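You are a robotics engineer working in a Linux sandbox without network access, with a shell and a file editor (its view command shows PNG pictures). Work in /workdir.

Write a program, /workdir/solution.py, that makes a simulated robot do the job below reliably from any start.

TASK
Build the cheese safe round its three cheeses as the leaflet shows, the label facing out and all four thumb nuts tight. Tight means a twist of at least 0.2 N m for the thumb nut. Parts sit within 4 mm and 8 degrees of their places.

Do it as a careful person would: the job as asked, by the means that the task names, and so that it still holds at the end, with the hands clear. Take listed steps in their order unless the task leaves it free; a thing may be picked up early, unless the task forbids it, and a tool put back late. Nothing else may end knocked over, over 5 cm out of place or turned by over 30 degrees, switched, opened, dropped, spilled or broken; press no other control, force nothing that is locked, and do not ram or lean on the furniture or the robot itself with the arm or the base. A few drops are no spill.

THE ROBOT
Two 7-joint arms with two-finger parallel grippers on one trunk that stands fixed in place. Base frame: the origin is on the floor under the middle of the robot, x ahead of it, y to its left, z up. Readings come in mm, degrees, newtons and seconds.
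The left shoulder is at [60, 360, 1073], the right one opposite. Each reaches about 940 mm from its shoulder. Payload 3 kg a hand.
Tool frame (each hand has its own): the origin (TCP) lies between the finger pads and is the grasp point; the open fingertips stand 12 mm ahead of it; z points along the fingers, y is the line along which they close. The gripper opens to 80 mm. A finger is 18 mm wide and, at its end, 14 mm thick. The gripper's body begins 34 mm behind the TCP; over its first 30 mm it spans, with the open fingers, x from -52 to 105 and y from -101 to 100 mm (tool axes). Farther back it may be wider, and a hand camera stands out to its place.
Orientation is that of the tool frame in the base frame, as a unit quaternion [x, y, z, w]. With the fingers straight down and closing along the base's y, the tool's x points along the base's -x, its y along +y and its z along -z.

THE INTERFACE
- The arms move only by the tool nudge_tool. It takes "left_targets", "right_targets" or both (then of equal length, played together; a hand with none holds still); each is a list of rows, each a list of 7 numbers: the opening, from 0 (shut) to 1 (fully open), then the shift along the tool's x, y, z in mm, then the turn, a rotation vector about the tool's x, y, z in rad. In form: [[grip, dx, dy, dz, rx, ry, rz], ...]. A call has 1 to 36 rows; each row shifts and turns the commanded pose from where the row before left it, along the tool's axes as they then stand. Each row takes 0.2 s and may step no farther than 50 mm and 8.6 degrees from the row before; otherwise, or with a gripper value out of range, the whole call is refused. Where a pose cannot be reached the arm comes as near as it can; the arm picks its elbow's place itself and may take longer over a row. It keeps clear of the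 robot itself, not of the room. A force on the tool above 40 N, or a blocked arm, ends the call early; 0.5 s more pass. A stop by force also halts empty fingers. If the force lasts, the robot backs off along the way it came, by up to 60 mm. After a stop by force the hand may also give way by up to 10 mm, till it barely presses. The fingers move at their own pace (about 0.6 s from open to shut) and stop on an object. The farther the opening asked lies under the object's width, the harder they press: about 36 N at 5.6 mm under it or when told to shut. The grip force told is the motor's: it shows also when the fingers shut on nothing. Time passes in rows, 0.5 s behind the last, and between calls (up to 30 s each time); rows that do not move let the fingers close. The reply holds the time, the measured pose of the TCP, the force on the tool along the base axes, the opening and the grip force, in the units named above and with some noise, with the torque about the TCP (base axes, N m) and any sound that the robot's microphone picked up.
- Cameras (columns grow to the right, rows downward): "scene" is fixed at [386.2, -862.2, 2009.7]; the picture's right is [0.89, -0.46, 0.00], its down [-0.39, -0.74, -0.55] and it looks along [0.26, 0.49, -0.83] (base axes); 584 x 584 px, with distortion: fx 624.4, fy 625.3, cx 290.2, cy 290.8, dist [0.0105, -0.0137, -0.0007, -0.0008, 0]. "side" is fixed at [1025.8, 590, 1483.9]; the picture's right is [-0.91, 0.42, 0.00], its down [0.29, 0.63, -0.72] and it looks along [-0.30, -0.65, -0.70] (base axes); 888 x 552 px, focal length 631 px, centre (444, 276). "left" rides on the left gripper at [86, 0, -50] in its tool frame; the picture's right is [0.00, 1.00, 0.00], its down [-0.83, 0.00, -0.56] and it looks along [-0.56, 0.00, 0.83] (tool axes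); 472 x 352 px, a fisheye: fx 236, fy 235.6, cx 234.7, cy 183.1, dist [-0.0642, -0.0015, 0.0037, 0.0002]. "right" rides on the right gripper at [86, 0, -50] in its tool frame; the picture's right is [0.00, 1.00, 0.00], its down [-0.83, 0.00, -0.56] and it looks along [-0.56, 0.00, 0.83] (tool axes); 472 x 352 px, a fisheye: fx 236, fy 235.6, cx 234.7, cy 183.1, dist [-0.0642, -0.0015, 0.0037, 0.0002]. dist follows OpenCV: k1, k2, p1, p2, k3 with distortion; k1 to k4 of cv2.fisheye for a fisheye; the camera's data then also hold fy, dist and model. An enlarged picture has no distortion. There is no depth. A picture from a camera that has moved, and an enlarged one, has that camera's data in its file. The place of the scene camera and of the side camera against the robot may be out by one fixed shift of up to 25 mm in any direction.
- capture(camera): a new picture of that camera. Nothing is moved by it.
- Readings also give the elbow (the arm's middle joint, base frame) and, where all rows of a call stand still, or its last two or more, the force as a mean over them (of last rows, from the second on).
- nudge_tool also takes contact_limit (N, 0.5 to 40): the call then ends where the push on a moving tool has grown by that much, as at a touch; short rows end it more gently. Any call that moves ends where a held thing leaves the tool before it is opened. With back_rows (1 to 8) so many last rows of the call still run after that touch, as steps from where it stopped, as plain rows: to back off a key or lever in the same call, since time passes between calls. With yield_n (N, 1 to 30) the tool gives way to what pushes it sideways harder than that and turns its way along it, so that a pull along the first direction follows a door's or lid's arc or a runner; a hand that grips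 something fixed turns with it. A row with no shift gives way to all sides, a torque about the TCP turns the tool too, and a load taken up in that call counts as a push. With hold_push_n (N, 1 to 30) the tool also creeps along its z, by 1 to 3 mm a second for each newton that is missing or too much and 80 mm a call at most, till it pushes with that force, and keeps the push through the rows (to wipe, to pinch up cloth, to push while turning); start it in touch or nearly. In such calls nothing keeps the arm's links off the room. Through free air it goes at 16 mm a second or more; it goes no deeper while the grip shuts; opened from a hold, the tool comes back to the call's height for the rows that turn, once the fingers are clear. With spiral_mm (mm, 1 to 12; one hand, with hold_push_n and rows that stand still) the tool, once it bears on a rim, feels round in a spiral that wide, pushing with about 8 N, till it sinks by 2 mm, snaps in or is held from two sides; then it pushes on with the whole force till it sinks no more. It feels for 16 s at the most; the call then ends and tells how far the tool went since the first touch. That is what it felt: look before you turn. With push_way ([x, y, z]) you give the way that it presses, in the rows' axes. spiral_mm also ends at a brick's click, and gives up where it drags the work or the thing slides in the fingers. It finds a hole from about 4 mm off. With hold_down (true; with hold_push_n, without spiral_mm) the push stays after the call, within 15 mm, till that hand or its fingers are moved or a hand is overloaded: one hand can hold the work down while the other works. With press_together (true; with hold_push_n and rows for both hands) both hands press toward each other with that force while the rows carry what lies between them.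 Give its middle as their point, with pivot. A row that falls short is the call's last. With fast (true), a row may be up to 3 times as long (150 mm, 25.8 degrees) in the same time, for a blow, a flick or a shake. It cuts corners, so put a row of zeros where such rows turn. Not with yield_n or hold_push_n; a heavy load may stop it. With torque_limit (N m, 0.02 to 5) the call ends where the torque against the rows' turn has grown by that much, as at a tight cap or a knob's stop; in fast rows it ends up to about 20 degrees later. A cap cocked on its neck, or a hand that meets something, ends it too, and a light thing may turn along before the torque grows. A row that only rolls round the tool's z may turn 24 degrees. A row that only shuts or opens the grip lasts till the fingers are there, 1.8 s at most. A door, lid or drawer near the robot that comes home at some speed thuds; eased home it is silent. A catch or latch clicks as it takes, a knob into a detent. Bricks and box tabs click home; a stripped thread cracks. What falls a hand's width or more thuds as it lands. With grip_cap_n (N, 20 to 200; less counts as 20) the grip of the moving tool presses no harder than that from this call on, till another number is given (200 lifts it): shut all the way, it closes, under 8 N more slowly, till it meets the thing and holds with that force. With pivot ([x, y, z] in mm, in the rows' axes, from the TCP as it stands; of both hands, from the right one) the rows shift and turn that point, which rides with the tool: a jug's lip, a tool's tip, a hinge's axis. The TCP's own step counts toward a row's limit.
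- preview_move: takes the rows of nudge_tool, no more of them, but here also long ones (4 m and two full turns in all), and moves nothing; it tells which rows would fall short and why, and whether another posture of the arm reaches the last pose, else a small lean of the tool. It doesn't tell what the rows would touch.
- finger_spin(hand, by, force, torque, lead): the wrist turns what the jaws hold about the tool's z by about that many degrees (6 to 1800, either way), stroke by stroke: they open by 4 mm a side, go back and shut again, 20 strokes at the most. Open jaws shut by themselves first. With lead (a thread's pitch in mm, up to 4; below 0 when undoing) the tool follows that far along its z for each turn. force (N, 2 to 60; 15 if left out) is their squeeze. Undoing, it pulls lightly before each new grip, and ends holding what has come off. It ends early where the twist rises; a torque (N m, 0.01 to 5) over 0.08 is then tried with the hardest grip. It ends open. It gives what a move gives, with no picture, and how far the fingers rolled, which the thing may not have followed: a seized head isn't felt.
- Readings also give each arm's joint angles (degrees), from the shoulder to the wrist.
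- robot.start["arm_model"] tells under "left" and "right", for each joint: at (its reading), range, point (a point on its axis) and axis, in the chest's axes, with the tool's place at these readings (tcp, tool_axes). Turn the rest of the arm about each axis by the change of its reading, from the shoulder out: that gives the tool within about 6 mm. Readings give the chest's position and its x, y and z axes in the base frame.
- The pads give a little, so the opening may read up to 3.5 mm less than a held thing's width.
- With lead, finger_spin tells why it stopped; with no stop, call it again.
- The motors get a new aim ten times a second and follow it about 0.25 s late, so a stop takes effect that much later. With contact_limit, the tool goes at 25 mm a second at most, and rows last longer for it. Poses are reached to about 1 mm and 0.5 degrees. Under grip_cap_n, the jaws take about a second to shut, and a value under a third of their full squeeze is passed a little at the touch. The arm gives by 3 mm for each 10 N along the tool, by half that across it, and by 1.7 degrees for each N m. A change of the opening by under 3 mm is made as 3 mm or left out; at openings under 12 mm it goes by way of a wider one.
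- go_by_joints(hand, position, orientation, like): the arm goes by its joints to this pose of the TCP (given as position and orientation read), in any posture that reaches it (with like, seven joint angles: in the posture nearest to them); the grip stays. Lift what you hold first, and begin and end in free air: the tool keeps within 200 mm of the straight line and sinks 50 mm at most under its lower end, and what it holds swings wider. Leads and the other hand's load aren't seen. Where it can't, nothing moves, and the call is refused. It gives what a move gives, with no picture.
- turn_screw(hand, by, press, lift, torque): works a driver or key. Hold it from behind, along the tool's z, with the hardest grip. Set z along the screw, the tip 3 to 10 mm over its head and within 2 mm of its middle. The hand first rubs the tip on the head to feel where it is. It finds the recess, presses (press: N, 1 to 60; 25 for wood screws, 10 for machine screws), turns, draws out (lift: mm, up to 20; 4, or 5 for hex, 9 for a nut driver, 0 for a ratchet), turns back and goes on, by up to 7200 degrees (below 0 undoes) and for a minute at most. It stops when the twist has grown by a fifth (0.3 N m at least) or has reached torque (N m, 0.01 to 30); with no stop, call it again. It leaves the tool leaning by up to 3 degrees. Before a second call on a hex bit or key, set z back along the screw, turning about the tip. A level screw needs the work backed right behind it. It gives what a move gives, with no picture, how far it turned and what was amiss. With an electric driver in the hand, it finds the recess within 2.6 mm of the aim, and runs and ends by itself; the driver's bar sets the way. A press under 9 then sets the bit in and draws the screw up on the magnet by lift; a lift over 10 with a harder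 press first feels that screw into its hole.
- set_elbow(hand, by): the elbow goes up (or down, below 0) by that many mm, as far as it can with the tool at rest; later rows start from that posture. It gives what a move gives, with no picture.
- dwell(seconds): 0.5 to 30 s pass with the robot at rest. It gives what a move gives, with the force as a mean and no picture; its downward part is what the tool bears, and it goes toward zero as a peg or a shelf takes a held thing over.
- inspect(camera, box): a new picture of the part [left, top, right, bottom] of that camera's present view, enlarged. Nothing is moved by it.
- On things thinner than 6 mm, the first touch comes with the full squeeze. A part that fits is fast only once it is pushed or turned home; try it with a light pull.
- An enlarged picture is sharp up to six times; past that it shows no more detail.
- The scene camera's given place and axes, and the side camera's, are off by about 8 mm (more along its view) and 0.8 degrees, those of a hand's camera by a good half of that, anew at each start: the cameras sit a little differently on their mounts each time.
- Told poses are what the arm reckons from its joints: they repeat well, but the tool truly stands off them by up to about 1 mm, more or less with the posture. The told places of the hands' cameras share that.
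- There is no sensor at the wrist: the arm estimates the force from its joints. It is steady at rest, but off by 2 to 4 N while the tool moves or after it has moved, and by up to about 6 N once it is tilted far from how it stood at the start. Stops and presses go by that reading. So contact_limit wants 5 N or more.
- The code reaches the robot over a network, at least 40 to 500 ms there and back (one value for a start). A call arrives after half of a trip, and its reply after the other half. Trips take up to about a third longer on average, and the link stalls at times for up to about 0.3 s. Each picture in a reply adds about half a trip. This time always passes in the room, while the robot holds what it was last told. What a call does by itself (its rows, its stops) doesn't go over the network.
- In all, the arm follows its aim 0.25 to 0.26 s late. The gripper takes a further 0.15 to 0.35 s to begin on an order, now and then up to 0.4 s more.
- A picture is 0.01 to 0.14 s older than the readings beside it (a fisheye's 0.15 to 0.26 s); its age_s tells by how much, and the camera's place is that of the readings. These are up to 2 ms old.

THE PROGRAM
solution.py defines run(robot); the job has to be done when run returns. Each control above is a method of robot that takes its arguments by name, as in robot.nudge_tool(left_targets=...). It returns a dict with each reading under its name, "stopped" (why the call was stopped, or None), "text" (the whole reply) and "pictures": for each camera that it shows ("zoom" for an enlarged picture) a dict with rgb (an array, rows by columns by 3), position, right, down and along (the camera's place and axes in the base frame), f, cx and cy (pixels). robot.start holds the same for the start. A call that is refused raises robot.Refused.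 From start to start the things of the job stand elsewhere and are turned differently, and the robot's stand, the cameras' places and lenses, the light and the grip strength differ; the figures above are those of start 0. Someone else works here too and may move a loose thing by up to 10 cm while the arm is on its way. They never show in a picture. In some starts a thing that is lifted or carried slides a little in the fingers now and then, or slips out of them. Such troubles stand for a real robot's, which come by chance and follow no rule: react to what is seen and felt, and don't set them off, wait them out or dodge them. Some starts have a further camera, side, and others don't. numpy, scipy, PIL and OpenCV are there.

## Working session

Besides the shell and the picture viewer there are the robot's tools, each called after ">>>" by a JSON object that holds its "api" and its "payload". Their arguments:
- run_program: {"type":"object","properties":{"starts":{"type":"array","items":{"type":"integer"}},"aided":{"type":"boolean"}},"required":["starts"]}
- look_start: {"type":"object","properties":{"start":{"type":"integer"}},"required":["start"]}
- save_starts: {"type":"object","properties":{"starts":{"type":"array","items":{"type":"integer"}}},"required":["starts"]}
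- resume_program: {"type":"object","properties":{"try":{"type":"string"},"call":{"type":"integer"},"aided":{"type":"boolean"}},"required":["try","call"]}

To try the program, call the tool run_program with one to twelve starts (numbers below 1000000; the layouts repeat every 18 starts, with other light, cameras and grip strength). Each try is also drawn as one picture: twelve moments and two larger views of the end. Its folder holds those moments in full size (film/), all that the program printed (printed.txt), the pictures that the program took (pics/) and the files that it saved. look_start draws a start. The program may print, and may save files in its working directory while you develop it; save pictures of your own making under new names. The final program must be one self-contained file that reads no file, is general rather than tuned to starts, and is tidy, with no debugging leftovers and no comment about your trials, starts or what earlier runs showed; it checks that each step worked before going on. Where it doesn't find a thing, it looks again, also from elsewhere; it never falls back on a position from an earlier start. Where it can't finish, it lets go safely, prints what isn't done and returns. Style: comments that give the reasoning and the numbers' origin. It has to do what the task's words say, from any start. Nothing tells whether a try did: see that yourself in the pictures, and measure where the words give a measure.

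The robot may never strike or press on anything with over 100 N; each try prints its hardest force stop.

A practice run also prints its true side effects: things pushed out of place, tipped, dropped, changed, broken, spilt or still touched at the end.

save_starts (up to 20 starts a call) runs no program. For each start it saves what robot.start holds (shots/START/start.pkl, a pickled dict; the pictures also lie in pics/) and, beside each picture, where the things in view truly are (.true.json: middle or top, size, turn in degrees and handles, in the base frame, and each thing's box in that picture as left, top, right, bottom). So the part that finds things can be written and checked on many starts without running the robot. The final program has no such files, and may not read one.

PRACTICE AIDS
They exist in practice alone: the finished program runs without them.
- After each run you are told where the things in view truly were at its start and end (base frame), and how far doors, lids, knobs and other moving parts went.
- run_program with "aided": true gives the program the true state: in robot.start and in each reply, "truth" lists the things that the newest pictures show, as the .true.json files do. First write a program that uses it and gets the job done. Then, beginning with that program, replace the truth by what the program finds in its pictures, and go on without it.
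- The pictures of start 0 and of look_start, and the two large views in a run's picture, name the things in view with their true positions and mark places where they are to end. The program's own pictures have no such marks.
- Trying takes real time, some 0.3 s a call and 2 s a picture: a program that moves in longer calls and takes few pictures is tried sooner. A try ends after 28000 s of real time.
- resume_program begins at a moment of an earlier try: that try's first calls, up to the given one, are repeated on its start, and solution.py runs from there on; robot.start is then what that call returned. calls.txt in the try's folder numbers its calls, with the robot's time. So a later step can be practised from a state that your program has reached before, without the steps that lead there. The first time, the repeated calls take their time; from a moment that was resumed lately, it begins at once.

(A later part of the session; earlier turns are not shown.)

```bash
cd /workdir; sed -n 1,370p dev/builder.py
```

```text
# ----------------------------------------------------------------------------
# Grips
# ----------------------------------------------------------------------------

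NUT_HOLD = 15.0     # the TCP's height over a nut's underside


def roof_grips():
    """By the handle. Where the arm is too short for that the hand leans; the light roof turns with the pads."""
    return [Grip(tool_pose(0, 0, 27, yaw, 0, lean), 16, 19, hover=70, drawback=abs(lean),
                 settled=tool_pose(0, 0, 27, yaw))
            for lean in (0, 3, -3, 6, -6, 9, -9, 12, -12) for yaw in (0, 180)]


def rim_grips():
    """One finger in the base's recess, one outside its long edge. Off the middle,
    away from the camera's side, so that the camera clears the rod."""
    return [Grip(tool_pose(-side * along, 69.7 * edge, 27.5, 90 - 90 * side), 46.6, 5, hover=60)
            for along in (15, 22, 30) for side in (-1, 1) for edge in (-1, 1)]


def rack_grips():
    """By an end bar, 11 mm towards the camera, so that the rod passes between the hand's body and the camera."""
    return [Grip(tool_pose(82 * end, 11 * side, 25.5, 90 * side), 8, 15, hover=70)
            for end in (-1, 1) for side in (-1, 1)]


def cheese_grips(kind):
    """Low down, where the cone is nearly upright too, and a little towards the rack's
    middle, which keeps the hand's body off the rods. A cheese is round, so the
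    hand may come from any side; squarely across the slate is best."""
    height, width = {"goat cheese": (15, 44.8), "washed cheese": (16, 44), "ashed cheese": (17, 42)}[kind]
    depth = SHAPES[kind].high[2] - height + 12
    return [Grip(turn("z", about) @ tool_pose(-3 * np.sign(CHEESES[kind]), 0, height, yaw), width, depth,
                 hover=depth + 25, drawback=abs(about) / 10, shut=width - 3.5)
            for about in range(-90, 90, 15) for yaw in (0, 180)]


def post_grips():
    """At the very top, so that the hand's body stays 4 mm over the rod when the post is home."""
    return [Grip(tool_pose(0, 0, POST_HEIGHT - 8, yaw), 26, 20) for yaw in (0, 90, 180, 270)]


def corner_grips(panel):
    """A top corner, with the hand tilted back in the panel's plane. That reaches
    farther, and leaves the top rail free for the other hand."""
    half = panel.shape.high[0]
    return [Grip(tool_pose(end * (half - inward), 0, PANEL_HEIGHT - 0.8 * inward, 90 - 90 * end, -tilt), 6,
                 1.3 * inward + 12, drawback=(12 - inward) + abs(tilt - 45) / 5)
            for end in (-1, 1) for inward in (12, 9, 6) for tilt in (35, 45, 55, 65)]


def rail_grip(panel, end):
    """The top rail, upright, so near one end that the camera looks down on that end's face."""
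    return Grip(tool_pose(end * (panel.shape.high[0] - 42), 0, PANEL_HEIGHT - 8, 90 - 90 * end), 6, 20)


def nut_grips():
    """The fingertips end 3 mm over the nut's underside. It has no front, so its own x is taken along the tool's."""
    return [Grip(tool_pose(0, 0, NUT_HOLD, yaw), 25, 15, settled=tool_pose(0, 0, NUT_HOLD, 0))
            for yaw in range(0, 360, 15)]


# ----------------------------------------------------------------------------
# Sliding the base
# ----------------------------------------------------------------------------

def slide_route(start, obstacles, grip, arm, goal_cost):
    """The base's poses on the cheapest way to a good goal, on a lattice of 10 mm
    and 5 degrees. goal_cost takes a function that carries a point of the base to
    all poses of the lattice, and their yaws."""
    low, high = np.array(TABLE_AREA)
    free = np.pad(np.ones((high - low) // 2, np.uint8), 1)

    def cells(points):
        return tuple(np.moveaxis(((points[..., :2] - low) / 2 + 1).astype(int).clip(0, np.array(free.shape) - 1), -1, 0))

    free[cells(obstacles)] = 0
    room_map = 2 * cv2.distanceTransform(free, cv2.DIST_L2, 5)
    steps = np.stack(np.meshgrid(np.arange(-30, 11), np.arange(-55, 11), np.arange(-9, 10), indexing="ij"), -1)
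    x, y, yaws = np.moveaxis(steps * (10, 10, 5) + (*start[:2, 3], yaw_of(start)), -1, 0)
    cos, sin = np.cos(np.radians(yaws)), np.sin(np.radians(yaws))

    def carried(point):
        return np.stack([x + cos * point[0] - sin * point[1], y + sin * point[0] + cos * point[1],
                         np.full(x.shape, TABLE + point[2])], -1)

    fingers = apply(grip.pose, corners((-9, -grip.opening / 2 - 14, 0), (9, grip.opening / 2 + 14, 0)))
    outline = np.vstack([along_edges(rectangle(118, 93, 0), 12)[0], corners((-118, -93, 0), (118, 93, 0)), fingers])
    room = np.min([room_map[cells(carried(point))] for point in outline], 0)
    toll = np.where((room > 3) & (arm.spare_reach(carried(grip.pose[:3, 3])) > 6), 1 + 150 / room.clip(3) ** 2, np.inf)
    number = np.arange(toll.size).reshape(toll.shape)
    first = number[(steps == 0).all(-1)][0]
    toll.flat[first] = 1
    inner = np.argwhere(np.isfinite(toll))
    links = []
    for move in lattice((-1, -1, -1), (1, 1, 1), 1).astype(int):
        a, b = tuple(inner.T), tuple((inner + move).clip(0, np.array(toll.shape) - 1).T)
        links.append(np.column_stack([number[a], number[b], 10 * np.linalg.norm(move) * toll[b]]))
    links = np.vstack(links)
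    links = links[np.isfinite(links[:, 2]) & (links[:, 0] != links[:, 1])]
    graph = coo_matrix((links[:, 2], links[:, :2].T.astype(int)), shape=(toll.size,) * 2)
    cost, before = dijkstra(graph, indices=first, return_predecessors=True)
    cost = cost + np.where(room > 8, goal_cost(carried, yaws), np.inf).ravel()
    if not np.isfinite(cost.min()):
        raise Failure("there is no way to slide the base to where the arm can work on it")
    route = [cost.argmin()]
    while route[-1] != first:
        route.append(before[route[-1]])
    return [placed(x.flat[i], y.flat[i], TABLE, yaws.flat[i]) for i in route[::-1]]


# ----------------------------------------------------------------------------
# The job
# ----------------------------------------------------------------------------

CHEESES = {"goat cheese": -52, "ashed cheese": 0, "washed cheese": 52}     # along the rack, as the leaflet shows
PANELS = ("labelled panel", "long panel", "short panel")
# Each panel with the rods that it stands between. The front is the base's -y side.
WALLS = [("long panel", ((-95, 70), (95, 70))), ("short panel", ((95, -70), (95, 70))),
         ("short panel", ((-95, -70), (-95, 70))), ("labelled panel", ((-95, -70), (95, -70)))]
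HAND_OVER = (610, -20, TABLE + 50)      # where the left hand holds a panel out for the right one
POST_YAWS = {(-95, -70): 0, (95, -70): 90, (95, 70): 180, (-95, 70): 270}     # both grooves face along the walls

# All fits have about 1 mm of play. Where a part lands on a rim, these steps to the side are tried in turn.
SIDESTEPS = [(0, 0), (0, 0), (0.7, 0.7), (-0.7, -0.7), (0.7, -0.7), (-0.7, 0.7), (1.3, 0), (-1.3, 0), (0, 1.3), (0, -1.3)]
GROOVE_STEPS = [0, 0, 1.2, -1.2, 0.5, -0.5, 2.3, -2.3]

# A panel goes in one corner at a time. Each stage names the corner that it tests (0 near, 1 far) and its
# poses: the near corner's distance from its groove's floor, its depth, and how much higher the far corner is.
# Backing the near end against its groove's floor gives the far corner all of the play.
ENTRY = [(0, [(2.5, 4, 10)]), (1, [(-0.2, 4, 7), (-0.3, 7, 1.5)]), (1, [(0.3, 15, 0.5)])]

PITCH = 1.0         # of the rods' M6 thread
STROKE = 280.0      # what the wrist can turn through, with 15 degrees to spare at each end
TIGHT = 0.4         # twice the twist that is asked for, as the arm's reading of it is only good to 0.1 N m


class Builder(Bench):
    def __init__(self, robot):
        super().__init__(robot)
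        self.surveys = 0
        self.label_side = -1    # the sign of y on the labelled panel's outer face

    def steps(self):
        steps = [("look round", self.survey), ("clear the roof out of the way", self.park_roof),
                 ("bring the base within reach", self.fetch_base), ("rack", self.fit_rack),
                 ("slide the base to the work place", self.slide_to_work)]
        steps += [(kind, partial(self.set_cheese, kind)) for kind in CHEESES]
        steps += [(f"post {i + 1}", partial(self.set_post, rod)) for i, rod in enumerate(RODS)]
        steps += [(kind, partial(self.set_panel, kind, rods)) for kind, rods in WALLS]
        steps += [("roof", self.set_roof)]
        steps += [(f"nut {i + 1}", partial(self.set_nut, rod)) for i, rod in enumerate(RODS)]
        return steps

    def carry_out(self, step):
        """A step takes up from wherever its part is, so after a mishap it can simply be begun again."""
        for attempt in range(6):
            try:
                if attempt:
                    self.recover()
                for arm in self.arms:
                    self.ease_posture(arm)
                return step()
            except Mishap as mishap:
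                print(f"Starting the step again: {mishap}.")
        raise Failure("it went wrong six times")

    def follow(self, leader):
        """The base and what is built on it go together: where one of them is tells where all are."""
        if leader.seat is not None:
            pose = leader.pose @ inverse(leader.seat)
            self.base.pose = placed(*pose[:3, 3], yaw_of(pose))
        for part in self.built():
            part.pose = self.base.pose @ part.seat

    # -- what is where

    def survey(self):
        """Each new attempt looks from other places."""
        self.parts, views, sightings = [], [], []
        jog = np.array([-8, 30, 0, 10]) * (-1) ** self.surveys * ((self.surveys + 1) // 2)
        self.surveys += 1
        for arm in self.arms:
            arm.camera.mount = nominal_mount()
        for stances in LOOK_ROUND:
            views += self.look_from(np.array(stances) + jog)
            if not self.parts:
                for view in views:
                    learn_table_tone(view)
                for kind in ("base", "roof"):
                    poses = candidates(views[1:], SHAPES[kind], *TABLE_AREA, 1)
                    if not poses:
                        raise Mishap(f"the {kind} is not to be seen")
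                    self.parts.append(Part(kind, nearest_turn(poses[0], -90, 180)))
            for view in views[-2:]:
                for part in self.parts:
                    seen = apply(view.seen_pose(part), part.shape.points)
                    if view.shows(seen).mean() > 0.7 and np.linalg.norm(seen, axis=1).mean() < 520:
                        arm = getattr(self, view.camera.hand)
                        sightings.append(sighting(self.enlarged(arm, apply(part.pose, part.shape.points), 15), part))
        cameras = [trace.view.camera for trace in calibrate(filter(None, sightings))]
        if min(cameras.count(arm.camera) for arm in self.arms) < 2:
            raise Mishap("too little was seen to tell how the cameras sit")
        for kind, count, foot in [("rack", 1, 0), ("slate", 1, 0), *[(cheese, 1, SLATE_TOP) for cheese in CHEESES],
                                  ("post", 4, 0), ("nut", 4, 0), ("labelled panel", 1, STAND_FLOOR),
                                  ("long panel", 1, STAND_FLOOR)]:
            if len(self.find(kind, views, count, attitude=shift(z=foot))) < count:
                raise Mishap(f"a {kind} is not to be seen")
        # The short panels, half hidden, stand in the stand's two inner slots; each is looked at again before use.
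        first, last = self.all_of(*PANELS)
        last.pose = nearest_turn(last.pose, yaw_of(first.pose), 180)
        self.parts += [Part("short panel", between(first.pose, last.pose, share)) for share in (1 / 3, 2 / 3)]
        for cheese in self.all_of(*CHEESES):
            cheese.pose = nearest_turn(placed(*cheese.place, yaw_of(self.all_of("slate")[0].pose)), -90, 180)
        self.parts += [Part("stand", panel.pose @ shift(z=-STAND_FLOOR)) for panel in self.all_of(*PANELS)]

    # -- step 1: the base, where the right arm reaches all four rods

    def park_roof(self):
        """The base has to pass where the roof lies. The roof waits at the table's
        right end, crosswise, with its middle 60 mm inside the edge."""
        arm = self.right
        roof = self.fetch("roof", roof_grips())
        self.lift(arm, 15)
        cloud = self.cloud()
        spots = [placed(x, TABLE_AREA[0][1] + 60, TABLE, yaw) for x in range(680, 780, 30) for yaw in (0, 180)]
        self.put_down(arm, max(spots, key=lambda spot: clearance(self.tool_for(arm, spot), 16, cloud, roof)
                               - abs(arm.twist(self.tool_for(arm, spot))) / 5))

    def slide_base(self, grip, goal_cost):
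        """With the fingers shut on the base or its rack."""
        arm, base = self.right, self.base
        route = slide_route(base.pose, self.cloud([base, *self.built()]), grip, arm, goal_cost)
        hold = inverse(base.pose) @ arm.aim
        try:
            self.move({arm: [pose @ hold for pose in route[::-2][::-1]]}, step=30, settle=1)
        finally:
            base.pose = arm.pose @ inverse(hold)
            base.pose = placed(*base.place[:2], TABLE, yaw_of(base.pose))
            self.follow(base)

    def rack_seat_grips(self, spare):
        """The rack's grips that the arm can also keep at the base."""
        return [grip for grip in rack_grips()
                if self.right.reaches(self.base.pose @ shift(z=FLOOR) @ grip.pose, spare)]

    def fetch_base(self):
        arm, base = self.right, self.base

        def goal_cost(carried, yaws):
            spare = np.max([arm.spare_reach(carried(grip.pose[:3, 3])) for grip in rack_grips()], 0)
            return np.where(spare > 35, 0, np.inf)

        for _ in range(3):
            if self.rack_seat_grips(20):
                return
            grip = self.take(arm, base, rim_grips())
            if not grip:
                raise Failure("the base is out of reach")
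            self.leave(arm)
            self.slide_base(grip, goal_cost)
            self.let_go(arm)
            self.check_base(arm)
        raise Failure("the base doesn't come along")

    # -- setting parts in

    def loose(self, kind):
        return [part for part in self.all_of(kind) if part.seat is None]

    def on_base(self, part):
        return (np.abs(apply(inverse(self.base.pose), self.pose_of(part)[:3, 3])[:2]) < self.base.shape.high[:2]).all()

    def check_base(self, arm):
        """See where the base is now; under the roof it is hidden, and the roof tells instead."""
        self.base.pose = placed(*self.base.place[:2], TABLE, yaw_of(self.base.pose))
        self.follow(self.base)
        board = next((part for part in self.built() if part.kind == "roof"), self.base)
        lost = self.look(arm, [board]) and self.look(arm, [board], reach=18)
        if lost:
            self.search(board)
        self.follow(board)
        if lost:
            raise Mishap("the base wasn't where it had been")

    def fetch(self, kind, grips):
        """Get a part of this kind into the right hand, and clear of what bore it.
        The left hand passes on, over the table, what lies too far."""
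        for _ in range(5):
            if self.left.held:
                self.put_down(self.left, self.free_spot(self.left))
            arm = self.right
            if not arm.held:
                parts = [self.in_work] if self.in_work in self.loose(kind) else self.loose(kind)
                choices = [(arm, part) for arm in (self.right, self.left) for part in parts
                           if self.best_grip(arm, part, grips)]
                if not choices:
                    raise Failure(f"no {kind} can be taken where it stands")
                arm, part = choices[0]
                if not self.take(arm, part, grips):
                    continue
            if self.on_base(arm.held):
                self.withdraw(arm)
            self.lift(arm, 15)
            if arm is self.right:
                return arm.held
        raise Mishap(f"no {kind} came to hand")

    def bring_over(self, seat, height, see_hold=True, see_base=True):
        """Hold the part `height` mm over its seat, by pictures of how it sits in the fingers and of the base."""
        arm = self.right
        for _ in range(3):
            before = self.tool_for(arm, self.base.pose @ seat, height)
            self.travel(arm, before)
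            if see_hold:
                self.check_hold(arm)
            if see_base:
                self.check_base(arm)
            distance, angle = gap(before, self.tool_for(arm, self.base.pose @ seat, height))
            if distance < 3 and angle < 2:
                return

    def lower(self, goal):
        """Slide the held part down its guides. A stop may be no more than a rub, so it gets three tries."""
        arm = self.right
        for _ in range(3):
            if self.feel(arm, goal) < 2.5:
                return
            self.lift(arm, 3)
        raise Mishap(f"the {arm.held.kind} sticks on its way down")

    def ease_in(self, target, above, below, may_swing):
        """Lower the held part from `above` to `below` mm over the target. Where it lands on a rim
        instead, the hand feels that or the part swings in the fingers: try again a little to the side.
        Returns the target as it was met."""
        arm = self.right
        for sidestep in SIDESTEPS:
            aim = target @ shift(*sidestep)
            self.move({arm: [self.tool_for(arm, aim, above)]}, settle=1)
            touched, hold = self.feel(arm, self.tool_for(arm, aim, below), 6.0, 1.5) > 4, arm.held.pose
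            swung = may_swing and not touched and self.check_hold(arm, SWUNG) > 1.5
            arm.held.pose = hold
            if not touched and not swung:
                return aim
            self.lift(arm, above - below + 8 if may_swing else 3)
            if may_swing:
                self.check_hold(arm)
        raise Mishap(f"the {arm.held.kind} doesn't go in")

    def see_seated(self, part, seat, viewpoint):
        """See that the part has stayed in its seat; from a second side, if in doubt.
        Along the line of sight a picture is good to about 1.5 mm."""
        arm = self.right
        for pose in (viewpoint, raised(viewpoint, 110) @ turn("z", 50 * np.sign(arm.twist(viewpoint)))):
            if gap(arm.aim, pose)[0] > 1:
                self.travel(arm, arm.within_reach(pose))
            part.pose = self.base.pose @ seat
            missing = self.look(arm, [part], freedoms={part: SEATED if len(part.shape.boxes) else STANDING_ROUND})
            distance, angle = gap(part.pose, self.base.pose @ seat)
            if not missing and distance < 3.5 and angle < 5:
                return
            if part.kind != "roof":     # which hides the base
                self.check_base(arm)
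        raise Mishap(f"the {part.kind} doesn't sit right")

    def release(self, seat):
        arm, part = self.right, self.right.held
```

```bash
cd /workdir; sed -n 371,700p dev/builder.py
```

```text
        self.let_go(arm)
        self.see_seated(part, seat, arm.aim)
        part.seat = seat

    # -- step 2: the rack

    def fit_rack(self):
        arm, rack, seat = self.right, self.all_of("rack")[0], shift(z=FLOOR)
        if arm.held and not arm.reaches(self.tool_for(arm, self.base.pose @ seat)):
            self.put_down(arm, rack.home)       # the base has been moved
        if not arm.held:
            self.fetch_base()
            rack.pose = nearest_turn(rack.pose, yaw_of(self.base.pose), 180)
        self.fetch("rack", self.rack_seat_grips(15))
        self.bring_over(seat, ROD_TOP)
        self.move({arm: [self.tool_for(arm, self.base.pose @ seat, 19)]}, step=25, settle=1)
        self.check_hold(arm)
        self.check_base(arm)
        self.ease_in(self.base.pose @ seat, 9, -1, may_swing=True)
        self.release(seat)

    def slide_to_work(self):
        arm, rack = self.right, self.all_of("rack")[0]

        def spare_reach(carried):
            return np.min([arm.spare_reach(carried((*rod, ROD_TOP + POST_HEIGHT))) for rod in RODS], 0)

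        def goal_cost(carried, yaws):
            spare = spare_reach(carried)
            return np.where(spare > 25, 4 * np.abs(wrap(yaws + 90)) + 3 * np.maximum(80 - spare, 0), np.inf)

        grip = self.take(arm, rack, rack_grips())
        if not grip:
            raise Failure("the rack's bar is out of reach")
        self.leave(arm)
        self.follow(rack)
        self.slide_base(Grip(rack.seat @ grip.pose, grip.width, grip.depth), goal_cost)
        self.let_go(arm)
        self.lift(arm, 100)
        self.check_base(arm)
        if spare_reach(partial(apply, self.base.pose)) < 15:
            raise Mishap("the base hasn't come along")

    # -- step 3: the cheeses

    def set_cheese(self, kind):
        """Each keeps the turn that it had on the slate, as far as the rods leave the hand room for that."""
        arm = self.right
        self.fetch(kind, cheese_grips(kind))
        cloud = self.cloud()

        def cost(seat):
            tool = self.tool_for(arm, self.base.pose @ seat)
            cramped = clearance(tool, arm.grip.opening, cloud) < 1.5 or not arm.reaches(tool)
            return abs(yaw_of(seat)) + 1000 * cramped

        seat = min((placed(CHEESES[kind], 0, FLOOR + SLAT_TOP, yaw) for yaw in range(-180, 180, 15)), key=cost)
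        self.bring_over(seat, 20)
        self.move({arm: [self.tool_for(arm, self.base.pose @ seat, 5)]})
        self.feel(arm, self.tool_for(arm, self.base.pose @ seat, -0.5), 6.0, 1.5)
        self.release(seat)

    # -- step 4: the posts

    def set_post(self, rod):
        arm, seat, mouth = self.right, placed(*rod, FLOOR, POST_YAWS[rod]), ROD_TOP - FLOOR
        self.fetch("post", [grip for grip in post_grips() if abs(arm.twist(self.base.pose @ seat @ grip.pose)) < 135])
        self.travel(arm, self.against_table(arm, self.tool_for(arm, self.base.pose @ seat, mouth + 28)))
        self.check_hold(arm)
        self.bring_over(seat, mouth + 14, see_hold=False)
        target = self.ease_in(self.base.pose @ seat, mouth + 3, mouth - 6, may_swing=False)
        self.lower(self.tool_for(arm, target, 12))
        self.stir_in(self.base.pose @ seat)
        self.release(seat)

    def stir_in(self, target):
        """The socket has less play than the rod, so the post often lands on its rim, 6 mm high. Lightly
        pressed, and swung round its top by a degree, its foot goes round the rod until it drops in."""
        arm = self.right
        for press in (0.6, 1.0, 0.3, 1.4, 0.6, 1.0):
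            if self.feel(arm, self.tool_for(arm, target, -1.5), 6.0, 1.5) < 4:
                return
            pressed = self.tool_for(arm, target, self.pose_of(arm.held)[2, 3] - target[2, 3] - press)
            swings = [turn("z", way) @ turn("y", 1.0) @ turn("z", -way) for way in range(0, 540, 45)]
            self.move({arm: [pressed @ swing for swing in swings] + [pressed]})
        raise Mishap("the post doesn't go into its socket")

    # -- steps 5 and 6: the panels

    def hand_over(self, panel):
        """The left hand holds the panel out, far end to the right, just over the table;
        the right one looks at its face and at its end, and takes it by the top rail."""
        left, right = self.left, self.right
        end = -np.sign(left.grip.pose[0, 3])
        grip = rail_grip(panel, end)
        self.travel(left, self.tool_for(left, placed(*HAND_OVER, -90 * end)))
        self.leave(left)
        try:
            above = panel.pose @ grip.pose @ shift(z=-grip.hover)
            views = []
            for pose in (above @ shift(65, 25, -30) @ turn("z", 65), above):
                self.travel(right, pose, grip.opening, make_room=False)
                views.append(self.enlarged(right, apply(panel.pose, panel.shape.skin), 10))
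            if fit(views, {panel: HELD_OUT}, self.in_room(), 16, (3, 2, 1.2, 0.8, 0.6))[panel] < 0.4:
                raise Mishap(f"the {panel.kind} can't be made out in the left hand")
            if panel.kind == "labelled panel":
                self.label_side = label_side(views[0], panel)
            self.reach_round(right, panel.pose @ grip.pose, grip)
            self.close_on(right, panel, grip)
        except Mishap:
            panel.pose, panel.hand, left.held = inverse(left.pose) @ panel.pose, left.name, panel
            raise
        self.let_go(left)

    def fetch_panel(self, kind):
        """From the stand by way of the left hand; or out of its grooves again, if it didn't sit right."""
        left, right = self.left, self.right
        panel = self.in_work if self.in_work in self.loose(kind) else min(
            self.loose(kind), key=lambda part: np.linalg.norm(part.place - left.shoulder))
        if not panel.hand:
            arm, grips = (right, [rail_grip(panel, -1), rail_grip(panel, 1)]) if self.on_base(panel) else (
                left, corner_grips(panel))
            if not self.take(arm, panel, grips):
                raise Failure(f"the {kind} can't be taken where it stands")
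            self.feel(arm, raised(arm.aim, 32 if arm is left else 160), limit=10.0)
        if left.held:
            self.hand_over(panel)
        return panel

    def check_panel_hold(self):
        """Across the pads by its edges, between them by its end face. Returns that face as it looks now."""
        arm, panel = self.right, self.right.held
        view, before = self.view_of_held(arm), panel.pose
        fit([view], {panel: ACROSS_PADS}, reach=4)
        panel.pose = EndFace(view, panel).measured_pose()
        if panel.pose is None or fit([view], {panel: ACROSS_PADS}, reach=0)[panel] < 0.45:
            panel.pose = before
            raise Mishap(f"the {panel.kind} doesn't sit in the fingers as it did")
        return EndFace(view, panel)

    def wall(self, rods, seen=False):
        """A frame at the floor of the first rod's groove, level with the posts' tops, with x towards
        the other groove; on request from pictures, as each post has 1 mm of play on its rod."""
        arm = self.right
        tops = [Part("post top", self.base.pose @ placed(*rod, EAVES, POST_YAWS[rod])) for rod in rods]
        for top in tops if seen else ():
            expected, view = top.pose, self.enlarged(arm, apply(top.pose, top.shape.skin), 8)
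            if not view or fit([view], {top: IN_SOCKET}, [self.base, arm.held], 4)[top] < 0.7 or gap(expected, top.pose)[0] > 5:
                raise Mishap("a post's top can't be made out")
        near, far = (top.place + GROOVE * max(top.pose[:3, :2].T, key=lambda axis: axis @ (other.place - top.place))
                     for top, other in (tops, tops[::-1]))
        return placed(*near[:2], self.base.place[2] + EAVES, np.degrees(np.arctan2(*(far - near)[1::-1])))

    def tool_at_wall(self, wall, along, depth, rise=0.0, near=0.0, far=0.0):
        """Where the tool has to be for the held panel's lower corner on the camera's side to be `along` from
        its groove's floor and `depth` deep, the far corner `rise` higher, and the two `near` and `far` aside."""
        panel = self.right.held
        half, end = panel.shape.high[0], np.sign(panel.pose[0, 0])
        lie = turn("z", np.degrees((far - near) / (2 * half))) @ turn("y", -np.degrees(rise / (2 * half)))
        return wall @ shift(along, near, -depth) @ lie @ inverse(panel.pose @ placed(end * half, 0, 0, 90 + 90 * end))

    def enter_grooves(self, rods, aside):
        """Returns the wall's frame and the sidesteps with which both corners went in."""
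        arm, misses = self.right, [0, 0]
        while max(misses) < len(GROOVE_STEPS):
            # Right over its slot the panel would hide one of the posts, and the other would hide its foot.
            self.travel(arm, self.tool_at_wall(self.wall(rods), 1, -36, 0, aside, aside))
            face = self.check_panel_hold()
            self.check_base(arm)
            wall, sidesteps = self.wall(rods, seen=True), [GROOVE_STEPS[count] for count in misses]
            along, _, rise = ENTRY[0][1][0]
            self.move({arm: [self.tool_at_wall(wall, along, depth, rise, *sidesteps) for depth in (-36, -4)]}, settle=1)
            for corner, poses in ENTRY:
                # A corner that lands on a post swings the panel by 2 degrees or more; a rub, by a third of that.
                if any(self.feel(arm, self.tool_at_wall(wall, *pose, *sidesteps), 6.0, 1.5) > 1.5 for pose in poses) \
                        or EndFace(self.view_of_held(arm), arm.held).moved_since(face) > 0.5:
                    misses[corner] += 1
                    break
            else:
                return wall, sidesteps
            self.feel(arm, raised(arm.aim, 50), limit=12.0)
        raise Mishap(f"the {arm.held.kind} doesn't find its grooves")

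    def set_panel(self, kind, rods):
        arm, panel = self.right, self.fetch_panel(kind)
        middle = apply(self.base.pose, (*np.mean(rods, 0), DECK))
        outward = (middle - self.base.place) * (1, 1, 0)

        def drawback(rods):
            tool = self.tool_at_wall(self.wall(rods), 0, 0)
            label_inside = kind == "labelled panel" and self.label_side * (tool @ panel.pose)[:3, 1] @ outward < 0
            return abs(arm.twist(tool)) + 1000 * label_inside

        rods = min((rods, rods[::-1]), key=drawback)
        # The panel is measured beside its slot: outside, against the table, where the arm allows that.
        aside = 45 * np.sign(self.wall(rods)[:3, 1] @ outward)
        if not arm.is_at_ease(self.tool_at_wall(self.wall(rods), 1, -36, 0, aside, aside)):
            aside = -aside
        wall, sidesteps = self.enter_grooves(rods, aside)
        self.lower(self.tool_at_wall(wall, 0.8, EAVES - DECK - 4, 0, *sidesteps))
        if self.feel(arm, self.tool_at_wall(wall, 0.8, EAVES - DECK + 1, 0, *sidesteps), 6.0, 1.5) > 3.5:
            raise Mishap(f"the {kind} doesn't reach the base")
        yaw = yaw_of(inverse(self.base.pose) @ self.pose_of(panel))
        seat = placed(*np.mean(rods, 0), DECK, 90 * round(yaw / 90))
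        self.let_go(arm)
        heading = np.degrees(np.arctan2(outward[1], outward[0]))
        faces = [tool_pose(*middle[:2], TABLE + ROD_TOP + 40, heading + turned) for turned in (0, 30, -30, 50, -50)]
        self.see_seated(panel, seat, next(pose for pose in faces if abs(arm.twist(pose)) < 125))
        if kind == "labelled panel":
            self.label_side = label_side(self.enlarged(arm, apply(panel.pose, panel.shape.skin)), panel)
            if self.label_side * panel.pose[:3, 1] @ outward < 0:
                raise Mishap("the label faces inward")
        panel.seat = seat

    # -- step 7: the roof

    def set_roof(self):
        arm, seat, mouth = self.right, shift(z=EAVES), ROD_TOP - EAVES
        if arm.held or self.on_base(self.all_of("roof")[0]):
            self.put_down(arm, self.fetch("roof", roof_grips()).home)
        # The held roof hides everything, so the rods are looked at first, from where the hand will be.
        self.travel(arm, self.base.pose @ tool_pose(0, 0, ROD_TOP + 90, 0), 80)
        self.check_base(arm)
        self.fetch("roof", roof_grips())
        seat = min((seat, seat @ turn("z", 180)),
                   key=lambda seat: abs(arm.twist(self.tool_for(arm, self.base.pose @ seat))))
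        self.bring_over(seat, mouth + 14, see_base=False)
        target = self.ease_in(self.base.pose @ seat, mouth + 4, mouth - 8, may_swing=True)
        self.lower(self.tool_for(arm, target, 4))
        if self.feel(arm, self.tool_for(arm, target, -1.5), 6.0, 1.5) > 4:
            raise Mishap("the roof doesn't reach the posts")
        self.release(seat)

    # -- step 8: the nuts

    def is_on_rod(self, nut, rod):
        if nut not in self.loose("nut"):
            return False
        x, y, z = apply(inverse(self.base.pose), self.pose_of(nut)[:3, 3])
        return np.hypot(x - rod[0], y - rod[1]) < 8 and EAVES < z < ROD_TOP - 3

    def find_rod(self, rod):
        """Its tip, from two sides at right angles; the wrist ends wound back for the first stroke."""
        arm, tip = self.right, Part("rod end", self.base.pose @ shift(*rod, ROD_TOP))
        views = []
        for twist in (STROKE / 2 - 90, STROKE / 2):
            self.travel(arm, self.tool_for(arm, placed(*tip.place, arm.easy_yaw(tip.place) + twist), 22))
            views.append(self.enlarged(arm, apply(tip.pose, tip.shape.skin), 10))
        if fit(views, {tip: STANDING_ROUND}, reach=5)[tip] < 0.5:
            raise Mishap("the rod's tip can't be made out")
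        return placed(*tip.place, arm.easy_yaw(tip.place) + STROKE / 2)

    def start_nut(self, rod):
        """A nut slides 6 mm onto its rod before the thread takes. Set on the tip up to 2 mm off, it
        centres itself when it is turned under a light push."""
        arm = self.right
        for _ in range(3):
            nut = self.fetch("nut", nut_grips())
            place = apply(self.base.pose, (*rod, ROD_TOP))
            self.bring_over(placed(*rod, ROD_TOP, arm.easy_yaw(place) + STROKE / 2 - 90 - yaw_of(self.base.pose)), 22)
            if abs(nut.place[2] - NUT_HOLD) < 2:
                break
            self.put_down(arm, self.free_spot(arm))     # it has slid, and may hang askew
        else:
            raise Mishap("the nut keeps sliding in the fingers")
        tip = self.find_rod(rod)
        self.move({arm: [self.tool_for(arm, tip, 3)]}, settle=1)
        for way in (1, -1, 1):
            self.feel(arm, raised(arm.aim, tip[2, 3] - 7 - (arm.aim @ nut.pose)[2, 3]), 6.0, 1.2)
            if self.pose_of(nut)[2, 3] < tip[2, 3] - 3.5:
                return nut
            self.play({arm: arm.rows([raised(arm.aim, -1.5)], 1.0) + arm.roll(way * STROKE)})
        raise Mishap("the nut doesn't go onto its rod")

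    def stroke(self, nut, shut, torque, step):
        """Wind the wrist back with open fingers, shut them, and turn the nut, following it down its thread.
        Returns whether the twist has risen to `torque`."""
        arm = self.right
        rows = []
        if arm.twist(arm.aim) < 0:
            arm.opening = 33.0
            upright = tool_pose(*arm.aim[:2, 3], nut.place[2] + NUT_HOLD, yaw_of(arm.aim))
            rows = arm.still(1) + arm.rows([upright], 5.0) + arm.roll(arm.twist(arm.aim) - STROKE / 2)
        arm.opening = shut
        if self.play({arm: rows + arm.still(1)}) or not arm.pinches(arm.grip):
            raise Mishap("the nut isn't between the fingers")
        before, seated = arm.twist(arm.aim), self.base.place[2] + EAVES + ROOF
        lead = min(PITCH * (before + STROKE / 2) / 360, nut.place[2] - seated)
        rows = arm.rows([raised(arm.aim, -lead)], 1.0) + arm.roll(before + STROKE / 2, step)
        stopped = self.play({arm: rows}, torque_limit=torque)
        if stopped and ("limit at" in stopped or "reach" in stopped):
            raise Mishap(stopped)
        sunk = PITCH * (before - arm.twist(arm.pose)) / 360
        nut.pose = shift(*arm.pose[:2, 3], max(nut.place[2] - sunk, seated))
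        return bool(stopped)

    def set_nut(self, rod):
        arm, nut = self.right, self.in_work
        if self.is_on_rod(nut, rod) and not arm.held:
            self.take(arm, nut, nut_grips())
        if not (arm.held and self.is_on_rod(nut, rod)):
            nut = self.start_nut(rod)
        self.leave(arm)
        # Six turns bring it onto the roof. A quick stroke stops late, so it is made with
        # the lightest grip, which slips before it can harm the thread; the last are slow.
        for _ in range(11):
            if self.stroke(nut, 22.0, 0.25, 23.9):
                break
        if not any(self.stroke(nut, 0.0, TIGHT, 4.0) for _ in range(3)):
            raise Mishap("the nut doesn't come tight")
        self.let_go(arm)
        self.check_base(arm)
        seat = shift(*rod, EAVES + ROOF)
        self.see_seated(nut, seat, arm.aim)
        nut.seat = seat


def run(robot):
    builder = Builder(robot)
    steps = builder.steps()
    for number, (name, step) in enumerate(steps):
        try:
            builder.carry_out(step)
        except Exception as error:      # whatever it was, nothing may stay in the hands
            print(f"Giving up at '{name}': {error}. Not done: {', '.join(name for name, _ in steps[number:])}.")
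            break
    else:
        print("The cheese safe is built.")
    builder.stand_down()
```

```bash
cd /workdir; cat dev/build.py dev/wrapdev.py dev/load.py dev/devtools.py dev/ed.py dev/pics.py; cat dev/fake.py
```

```text
#!/usr/bin/env python3
"""build.py [final] [stop=N] [resume=RUN:step] [skip=a,b] [extra=file]"""
import sys,pickle,base64,pickletools,io
D='/workdir/dev/'; A=dict((a.split('=',1)+[''])[:2] for a in sys.argv[1:])
src=''.join(open(D+f+'.py').read() for f in 'geo shapes vision finder arms bench builder'.split())
if 'final' not in A:
    res='None'
    if 'resume' in A:
        run,i=A['resume'].split(':'); raw=open(f'/workdir/runs/{run}/ck{int(i):02d}.pkl','rb').read()
        f=io.BytesIO(raw)
        for op,_,_ in pickletools.genops(f): pass
        n=pickle.load(f); res=repr((int(i),n,base64.b64encode(raw).decode())); print('resume at call',n)
    src+=open(D+'rec.py').read()+open(D+'wrapdev.py').read()
    src+=f"RESUME={res}\nSTOP={A.get('stop',99)}\nSKIP={A.get('skip','').split(',')}\nONLY=[{A.get('only','')}]\nEXTRA=None\n"
    if 'extra' in A: src+=open(D+A['extra']).read()
open('/workdir/solution.py','w').write(src); compile(src,'solution.py','exec')
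import os as _os
np.set_printoptions(suppress=True,precision=2,linewidth=200)
_REC=None
def _e(a,b): return to_step(inverse(a)@b)*[1,1,1,57.3,57.3,57.3]
def _p(P): return np.r_[P[:3,3],yaw_of(P),tilt_of(P)]
def _overlay(view,parts,others):
    im=view.rgb.clip(0,255).astype('u1').copy()
    for t in traces_of([view],parts,others,0.6):
        good=t.weight*(np.abs(t.linearise()[0])<np.maximum(.5*t.scale,.7))>.3
        for q,g in zip(t.pixels,good): cv2.circle(im,(int(q[0]*16),int(q[1]*16)),9,(0,255,255) if g else (255,0,255),-1,cv2.LINE_AA,4)
    return im
_fit0=fit
def fit(views,freedoms,others=(),*a,**k):
    before={p:p.pose for p in freedoms}
    r=_fit0(views,freedoms,others,*a,**k)
    if _REC and 'widths' not in k and not (len(views)==1 and a==() and k.get('reach')==0):
        for p in freedoms: _REC.note('  fit',p.kind,p.hand or '','sup %.2f'%r[p],'d',_e(before[p],p.pose),'at',to_step(inverse(before[p]@inverse(before[p]))@p.pose@turn('x',180))*[1,1,1,57.3,57.3,57.3] if p.hand else _p(p.pose))
        if views and _REC.n>_SURVEYED[0]:
            ims=[cv2.resize(_overlay(v,list(freedoms),list(dict.fromkeys([*others,*freedoms]))),(472,472)) for v in views]
            _os.makedirs('ov',exist_ok=True); cv2.imwrite(f'ov/{_REC.n:04d}_{list(freedoms)[0].kind.split()[0]}.jpg',np.hstack(ims)[...,::-1],[1,88])
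    return r
_SURVEYED=[0]
_held0=fit_held
def fit_held(view,part,sigma,others):
    p0=part.pose; r=_held0(view,part,sigma,others)
    if _REC:
        _REC.note('  hold',part.kind,'sup %.2f'%r,'d(tool)',_e(np.eye(4),part.pose@inverse(p0)),'at',_e(np.eye(4),part.pose@turn('x',180)))
        _os.makedirs('ov',exist_ok=True); cv2.imwrite(f'ov/{_REC.n:04d}_hold_{part.kind.split()[0]}.jpg',cv2.resize(_overlay(view,[part],others),(472,472))[...,::-1],[1,88])
    return r
_mp0,_ms0,_ls0=EndFace.measured_pose,EndFace.moved_since,label_side
_ei0=EndFace.__init__
def _ei(s,view,panel): _ei0(s,view,panel); s.dev=view,panel
def _mp(s):
    r=_mp0(s); view,panel=s.dev
    _REC.note('  endface foot',s.foot(),None if r is None else _e(np.eye(4),r@inverse(s.pose)),'at',None if r is None else _e(np.eye(4),r@inverse(panel.pose@inverse(s.pose)@inverse(rail_grip(panel,np.sign(r[0,0])).pose))))
    return r
def _ms(s,e):
    r=_ms0(s,e); _REC.note('  moved %.2f'%r); return r
EndFace.__init__,EndFace.measured_pose,EndFace.moved_since=_ei,_mp,_ms
def label_side(view,panel):
    r=_ls0(view,panel); pose=view.seen_pose(panel); side=np.sign(inverse(pose)[1,3])
    red=lambda xs: view.colours(to_pixels(view.lens,apply(pose,[(x,3*side,RAIL+z) for x in xs for z in(4,7,10)]))[None])[0,:,0].mean()
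    _REC.note('  label',r,'seen side',side,'ratio %.2f'%(red(range(-24,25,3))/red((-46,-42,-38,38,42,46)))); return r
_play0=Rig.play
def _play(s,rows,**o):
    r=_play0(s,rows,**o)
    _REC.note('play',*[f'{a.name[0]}{len(q)} {a.stance(a.pose)} w{a.width} g{s.robot.last.get(a.name+"_grip_force")} F{a.force} M{np.array(s.robot.last[a.name+"_moment"])}' for a,q in rows.items()],o or '',s.robot.last.get('heard') or '')
    return r
Rig.play=_play
class _Pk(_pickle.Pickler):
    def persistent_id(s,o):
        if isinstance(o,Recorder): return 'robot'
        if isinstance(o,Shape):
            for k,v in SHAPES.items():
                if v is o: return 'shape:'+k
        if isinstance(o,type) and globals().get(o.__name__) is o: return 'class:'+o.__name__
class _Up(_pickle.Unpickler):
    def persistent_load(s,i):
        return _REC if i=='robot' else SHAPES[i[6:]] if i[:6]=='shape:' else globals()[i[6:]]
def run(robot):
    global _REC
    robot=_REC=Recorder(robot); first=0
    if RESUME:
        import io,base64
        first,n0,blob=RESUME; b=_Up(io.BytesIO(base64.b64decode(blob))).load(); robot.n=n0
        if 'left_position' in robot.start:
            for a in b.arms: a.read(robot.start)
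    else: b=Builder(robot)
    steps=b.steps(); import re
    S=int((re.findall(r'start(\d+)$',_os.getcwd())or[-1])[0]); skip=globals().get('SKIPS',{}).get(S,SKIP if not ONLY or S in ONLY else [])
    try:
        for i,(name,step) in enumerate(steps):
            if i<first or name in skip: continue
            if i>=STOP: break
            with open(f'ck{i:02d}.pkl','wb') as f: _Pk(f).dump(b); _pickle.dump(robot.n,f)
            robot.note('=====',i,name); t=robot.clock
            _SURVEYED[0]=10**9 if i==0 else 0
            b.carry_out(step)
            print(i,name,'%.0f'%(robot.clock-t),end='; ')
        with open(f'ck{i if i>=STOP else i+1:02d}.pkl','wb') as f: _Pk(f).dump(b); _pickle.dump(robot.n,f)
        if EXTRA: EXTRA(b,S)
        if STOP>50: b.stand_down(); print('DONE %.0f'%robot.clock)
    except Exception as e:
        robot.note('EXC',_traceback.format_exc()); print('\nFAILED',name,repr(e))
        b.stand_down()
_print0=print
def print(*a,**k):
    _print0(*a,**k)
    if _REC and 'end' not in k and 'file' not in k: _REC.note('PRINT',*a)
# offline loader: exec all sources + devtools, and load checkpoints
import sys,pickle,io
D='/workdir/dev/'
for f in 'geo shapes vision finder arms bench builder devtools'.split(): exec(compile(open(D+f+'.py').read(),D+f+'.py','exec'))
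class _Up(pickle.Unpickler):
    def persistent_load(s,i):
        return None if i=='robot' else SHAPES[i[6:]] if i[:6]=='shape:' else globals()[i[6:]]
def ck(run,i): return _Up(open(f'/workdir/runs/{run}/ck{i:02d}.pkl','rb')).load()
def P_(P): return np.r_[P[:3,3],yaw_of(P),tilt_of(P)]
import pickle, json, glob, time
np.set_printoptions(suppress=True,precision=2,linewidth=160)
def load_view(path,cams):
    p,r=pickle.load(open(path,'rb'))
    h='left' if np.linalg.norm(p['position']-r['left_position'])<110 else 'right'
    return View(p,cams[h],frame(r[h+'_position'],Rotation.from_quat(r[h+'_orientation']).as_matrix()),r[h+'_gripper_width'])
KIND={'cheese safe base':'base','grooved post':'post','slatted rack':'rack','long gauze panel':'long panel','short gauze panel':'short panel','labelled gauze panel':'labelled panel','cheese safe roof':'roof','thumb nut':'nut'}
def truth_parts(s):
    T={}
    for f in glob.glob(f'/workdir/shots/{s}/pics/*.true.json'):
        for t in json.load(open(f))['things']: T[(t['name'],tuple(t['centre']))]=t
    out=[]
    for t in T.values():
        k=KIND.get(t['name'],t['name']); P=placed(*t['centre'][:2],t['foot_top_z'][0],t['yaw'])
        if k=='labelled panel': P=P@shift(y=5.5)
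        out.append(Part(k,P))
    return out
def overlay(view,parts,others=(),scale=1):
    im=cv2.resize(view.rgb.clip(0,255).astype('u1'),None,fx=scale,fy=scale,interpolation=cv2.INTER_CUBIC)
    for t in traces_of([view],parts,list(parts)+list(others),0.6):
        good=t.weight*(np.abs(t.linearise()[0])<np.maximum(.5*t.scale,.7))>.3
        for q,g in zip((t.pixels+.5)*scale-.5,good): cv2.circle(im,(int(q[0]*16),int(q[1]*16)),11,(0,255,255) if g else (255,0,255),-1,cv2.LINE_AA,4)
    return im
def sheet(ims,out,cols=4):
    h=max(i.shape[0] for i in ims);w=max(i.shape[1] for i in ims);cols=min(cols,len(ims))
    W=np.zeros((h*((len(ims)+cols-1)//cols),w*cols,3),'u1')
    for k,i in enumerate(ims): W[k//cols*h:k//cols*h+i.shape[0],k%cols*w:k%cols*w+i.shape[1]]=i
    cv2.imwrite(out,W[...,::-1])
def load_record(d):
    out=[]
    with open(d+'/record.pkl','rb') as f:
        while True:
            try: n,kw,r=pickle.load(f)
            except Exception: break
            out.append((n,kw,r))
    return out
def decoded(r):
    r=dict(r); r['pictures']={c:{**{k:v for k,v in p.items() if k!='png'},'rgb':cv2.imdecode(p['png'],1)} for c,p in r['pictures'].items()}
    return r
def views_of(d,cams,only=None,off=0):
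    V={}; last=None
    for i,(n,kw,r) in enumerate(load_record(d)):
        if isinstance(r,str): continue
        if 'left_position' in r: last=r
        if n in('capture','inspect') and (only is None or i+off in only):
            h=kw['camera']
            if h not in cams: continue
            p=list(decoded(r)['pictures'].values())[0]
            V[i+off]=View(p,cams[h],last[h+'_gripper_width'])
    return V
def errs(a,b): return to_step(inverse(a)@b)*[1,1,1,57.3,57.3,57.3]
def sub(path, pairs):
    path='/workdir/dev/'+path; s=open(path).read()
    for a,b in pairs:
        assert s.count(a)==1,(path,a,s.count(a))
        s=s.replace(a,b)
    open(path,'w').write(s)
def cut(path,a,b,new):
    path='/workdir/dev/'+path; s=open(path).read(); i=s.index(a); j=s.index(b,i) if b else len(s)
    open(path,'w').write(s[:i]+new+s[j:])
# pics.py RUN out cols scale i j k ...   (call numbers as in log.txt)
import sys; exec(open('/workdir/dev/load.py').read())
R=load_record('/workdir/runs/'+sys.argv[1]); ims=[]
for i in map(int,sys.argv[5:]):
    for c,p in decoded(R[i][2])['pictures'].items():
        im=cv2.resize(p['rgb'],None,fx=float(sys.argv[4]),fy=float(sys.argv[4]),interpolation=cv2.INTER_AREA); cv2.putText(im,str(i),(3,14),0,.5,(255,255,0),1); ims.append(im)
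sheet(ims,sys.argv[2],int(sys.argv[3]))
#!/usr/bin/env python3
"""Kinematic smoke test of solution.py (dev build): blank pictures, fits pretend to succeed."""
import sys,os,pickle,copy,json,glob,time
import numpy as np
from scipy.spatial.transform import Rotation as R
S=int(sys.argv[1]); os.makedirs('/tmp/fake_start%d'%S,exist_ok=True); os.chdir('/tmp/fake_start%d'%S); S%=18
G={'__name__':'sol'}; 
import types; M=types.ModuleType('sol'); sys.modules['sol']=M; G=M.__dict__
exec(compile(open('/workdir/solution.py').read(),'solution.py','exec'),G)
exec(open('/workdir/dev/devtools.py').read(),G)
globals().update({k:v for k,v in G.items() if k not in('print','__name__')})
class Fake:
    class Refused(Exception): pass
    def __init__(s):
        s.start=pickle.load(open(f'/workdir/shots/{S}/start.pkl','rb')); s.t=0
        s.P={h:frame(s.start[h+'_position'],R.from_quat(s.start[h+'_orientation']).as_matrix()) for h in('left','right')}
        s.mount={h:inverse(s.P[h])@told_pose(s.start['pictures'][h]) for h in s.P}
        s.w={h:80. for h in s.P}; s.g={h:0 for h in s.P}; s.n=0; s.pics=0
    def rep(s,**k):
        r=dict(clock=s.t,stopped=None,text='',pictures={},truth=[dict(name=n,centre=[740,-100,750],yaw=s.n*40,foot_top_z=[740,760]) for n in ('thumb nut','grooved post','goat cheese','ashed cheese','washed cheese','short gauze panel','labelled gauze panel')])
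        for h,P in s.P.items():
            r.update({h+'_position':list(P[:3,3]),h+'_orientation':list(R.from_matrix(P[:3,:3]).as_quat()),h+'_gripper_width':s.w[h],h+'_grip_force':s.g[h],h+'_contact_force':[0,0,0],h+'_moment':[0,0,0],h+'_joint angles':[0]*7})
        r.update(k); return r
    def nudge_tool(s,left_targets=None,right_targets=None,**o):
        for h,rows in(('left',left_targets),('right',right_targets)):
            if not rows: continue
            assert 1<=len(rows)<=36
            for r in rows:
                assert 0<=r[0]<=1 and np.linalg.norm(r[1:4])<=50 and np.degrees(np.linalg.norm(r[4:]))<=(24 if not any(r[1:6]) else 8.6),r
                s.P[h]=s.P[h]@from_step(np.array(r[1:]))
            w=80*rows[-1][0]; s.w[h]=w; s.g[h]=0
            if WIDTH[h] is not None:
                if w<WIDTH[h]: s.w[h]=WIDTH[h]; s.g[h]=30
                else: WIDTH[h]=None
            a=getattr(B[0],h)
            if a.spare_reach(s.P[h][:3,3],s.P[h][:3,2])<0: print('  !! out of reach',h,a.stance(s.P[h]))
        s.t+=.2*len(left_targets or right_targets)+.8; s.n+=1
        if 'torque_limit' in o:
            s.k=getattr(s,'k',0)+1
            if s.k%9 in(8,0): return s.rep(stopped='torque')
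        return s.rep()
    def pic(s,h):
        p=dict(s.start['pictures'][h]); E=s.P[h]@s.mount[h]
        p.update(position=E[:3,3],right=E[:3,0],down=E[:3,1],along=E[:3,2]); s.t+=.5; s.pics+=1
        return p
    def capture(s,camera): return s.rep(pictures={camera:s.pic(camera)})
    def inspect(s,camera,box): return s.rep(pictures={'zoom':s.pic(camera)})
    def go_by_joints(s,hand,position,orientation,like): s.P[hand]=frame(position,R.from_quat(orientation).as_matrix()); return s.rep()
    def dwell(s,seconds): s.t+=seconds; return s.rep()
    def finger_spin(s,hand,by,**k):
        s.P[hand]=s.P[hand]@shift(z=k.get('lead',0)*by/360); s.t+=30; return s.rep(**{'fingers rolled':100})
WIDTH={'left':None,'right':None}; B=[None]
_c0=Bench.close_on
def close_on(s,arm,part,grip): WIDTH[arm.name]=grip.width; return _c0(s,arm,part,grip)
Bench.close_on=close_on
f0=G['fit']
def fit_(views,freedoms,*a,**k):
    b={p:p.pose for p in freedoms}
    if 'real' in sys.argv: f0(views,freedoms,*a,**k)
    for p in b: p.pose=b[p]
    return {p:1. for p in b}
EndFace.measured_pose=lambda s:s.pose; EndFace.moved_since=lambda s,e:0; G['label_side']=lambda v,p:-1
G['fit']=fit_; G['fit_held']=lambda *a:1.
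def survey(s):
    B[0]=s; s.parts=[p for p in truth_parts(S) if p.kind in SHAPES]
    for p in s.parts:
        if p.kind in('base','roof','rack') : p.pose=nearest_turn(p.pose,-90,180)
        if 'cheese' in p.kind: goat=p; p.pose=placed(*p.place,-90)
    nuts=s.all_of('nut')
    while len(s.all_of('nut'))<4: s.parts.append(Part('nut',shift(0,40*len(s.all_of('nut'))-160)@nuts[0].pose))
    s.parts+=[Part('stand',p.pose@shift(z=-8)) for p in s.all_of(*PANELS)]
    for a in s.arms: a.camera.table_tone=np.array([0,0,5.])
Builder.survey=survey
r=Fake(); t=time.time(); G['run'](r); print('\nsim',r.t,'moves',r.n,'pics',r.pics,'cpu',time.time()-t)
print(''.join(l for l in open('log.txt').read().split('EXC')[1:]))
```

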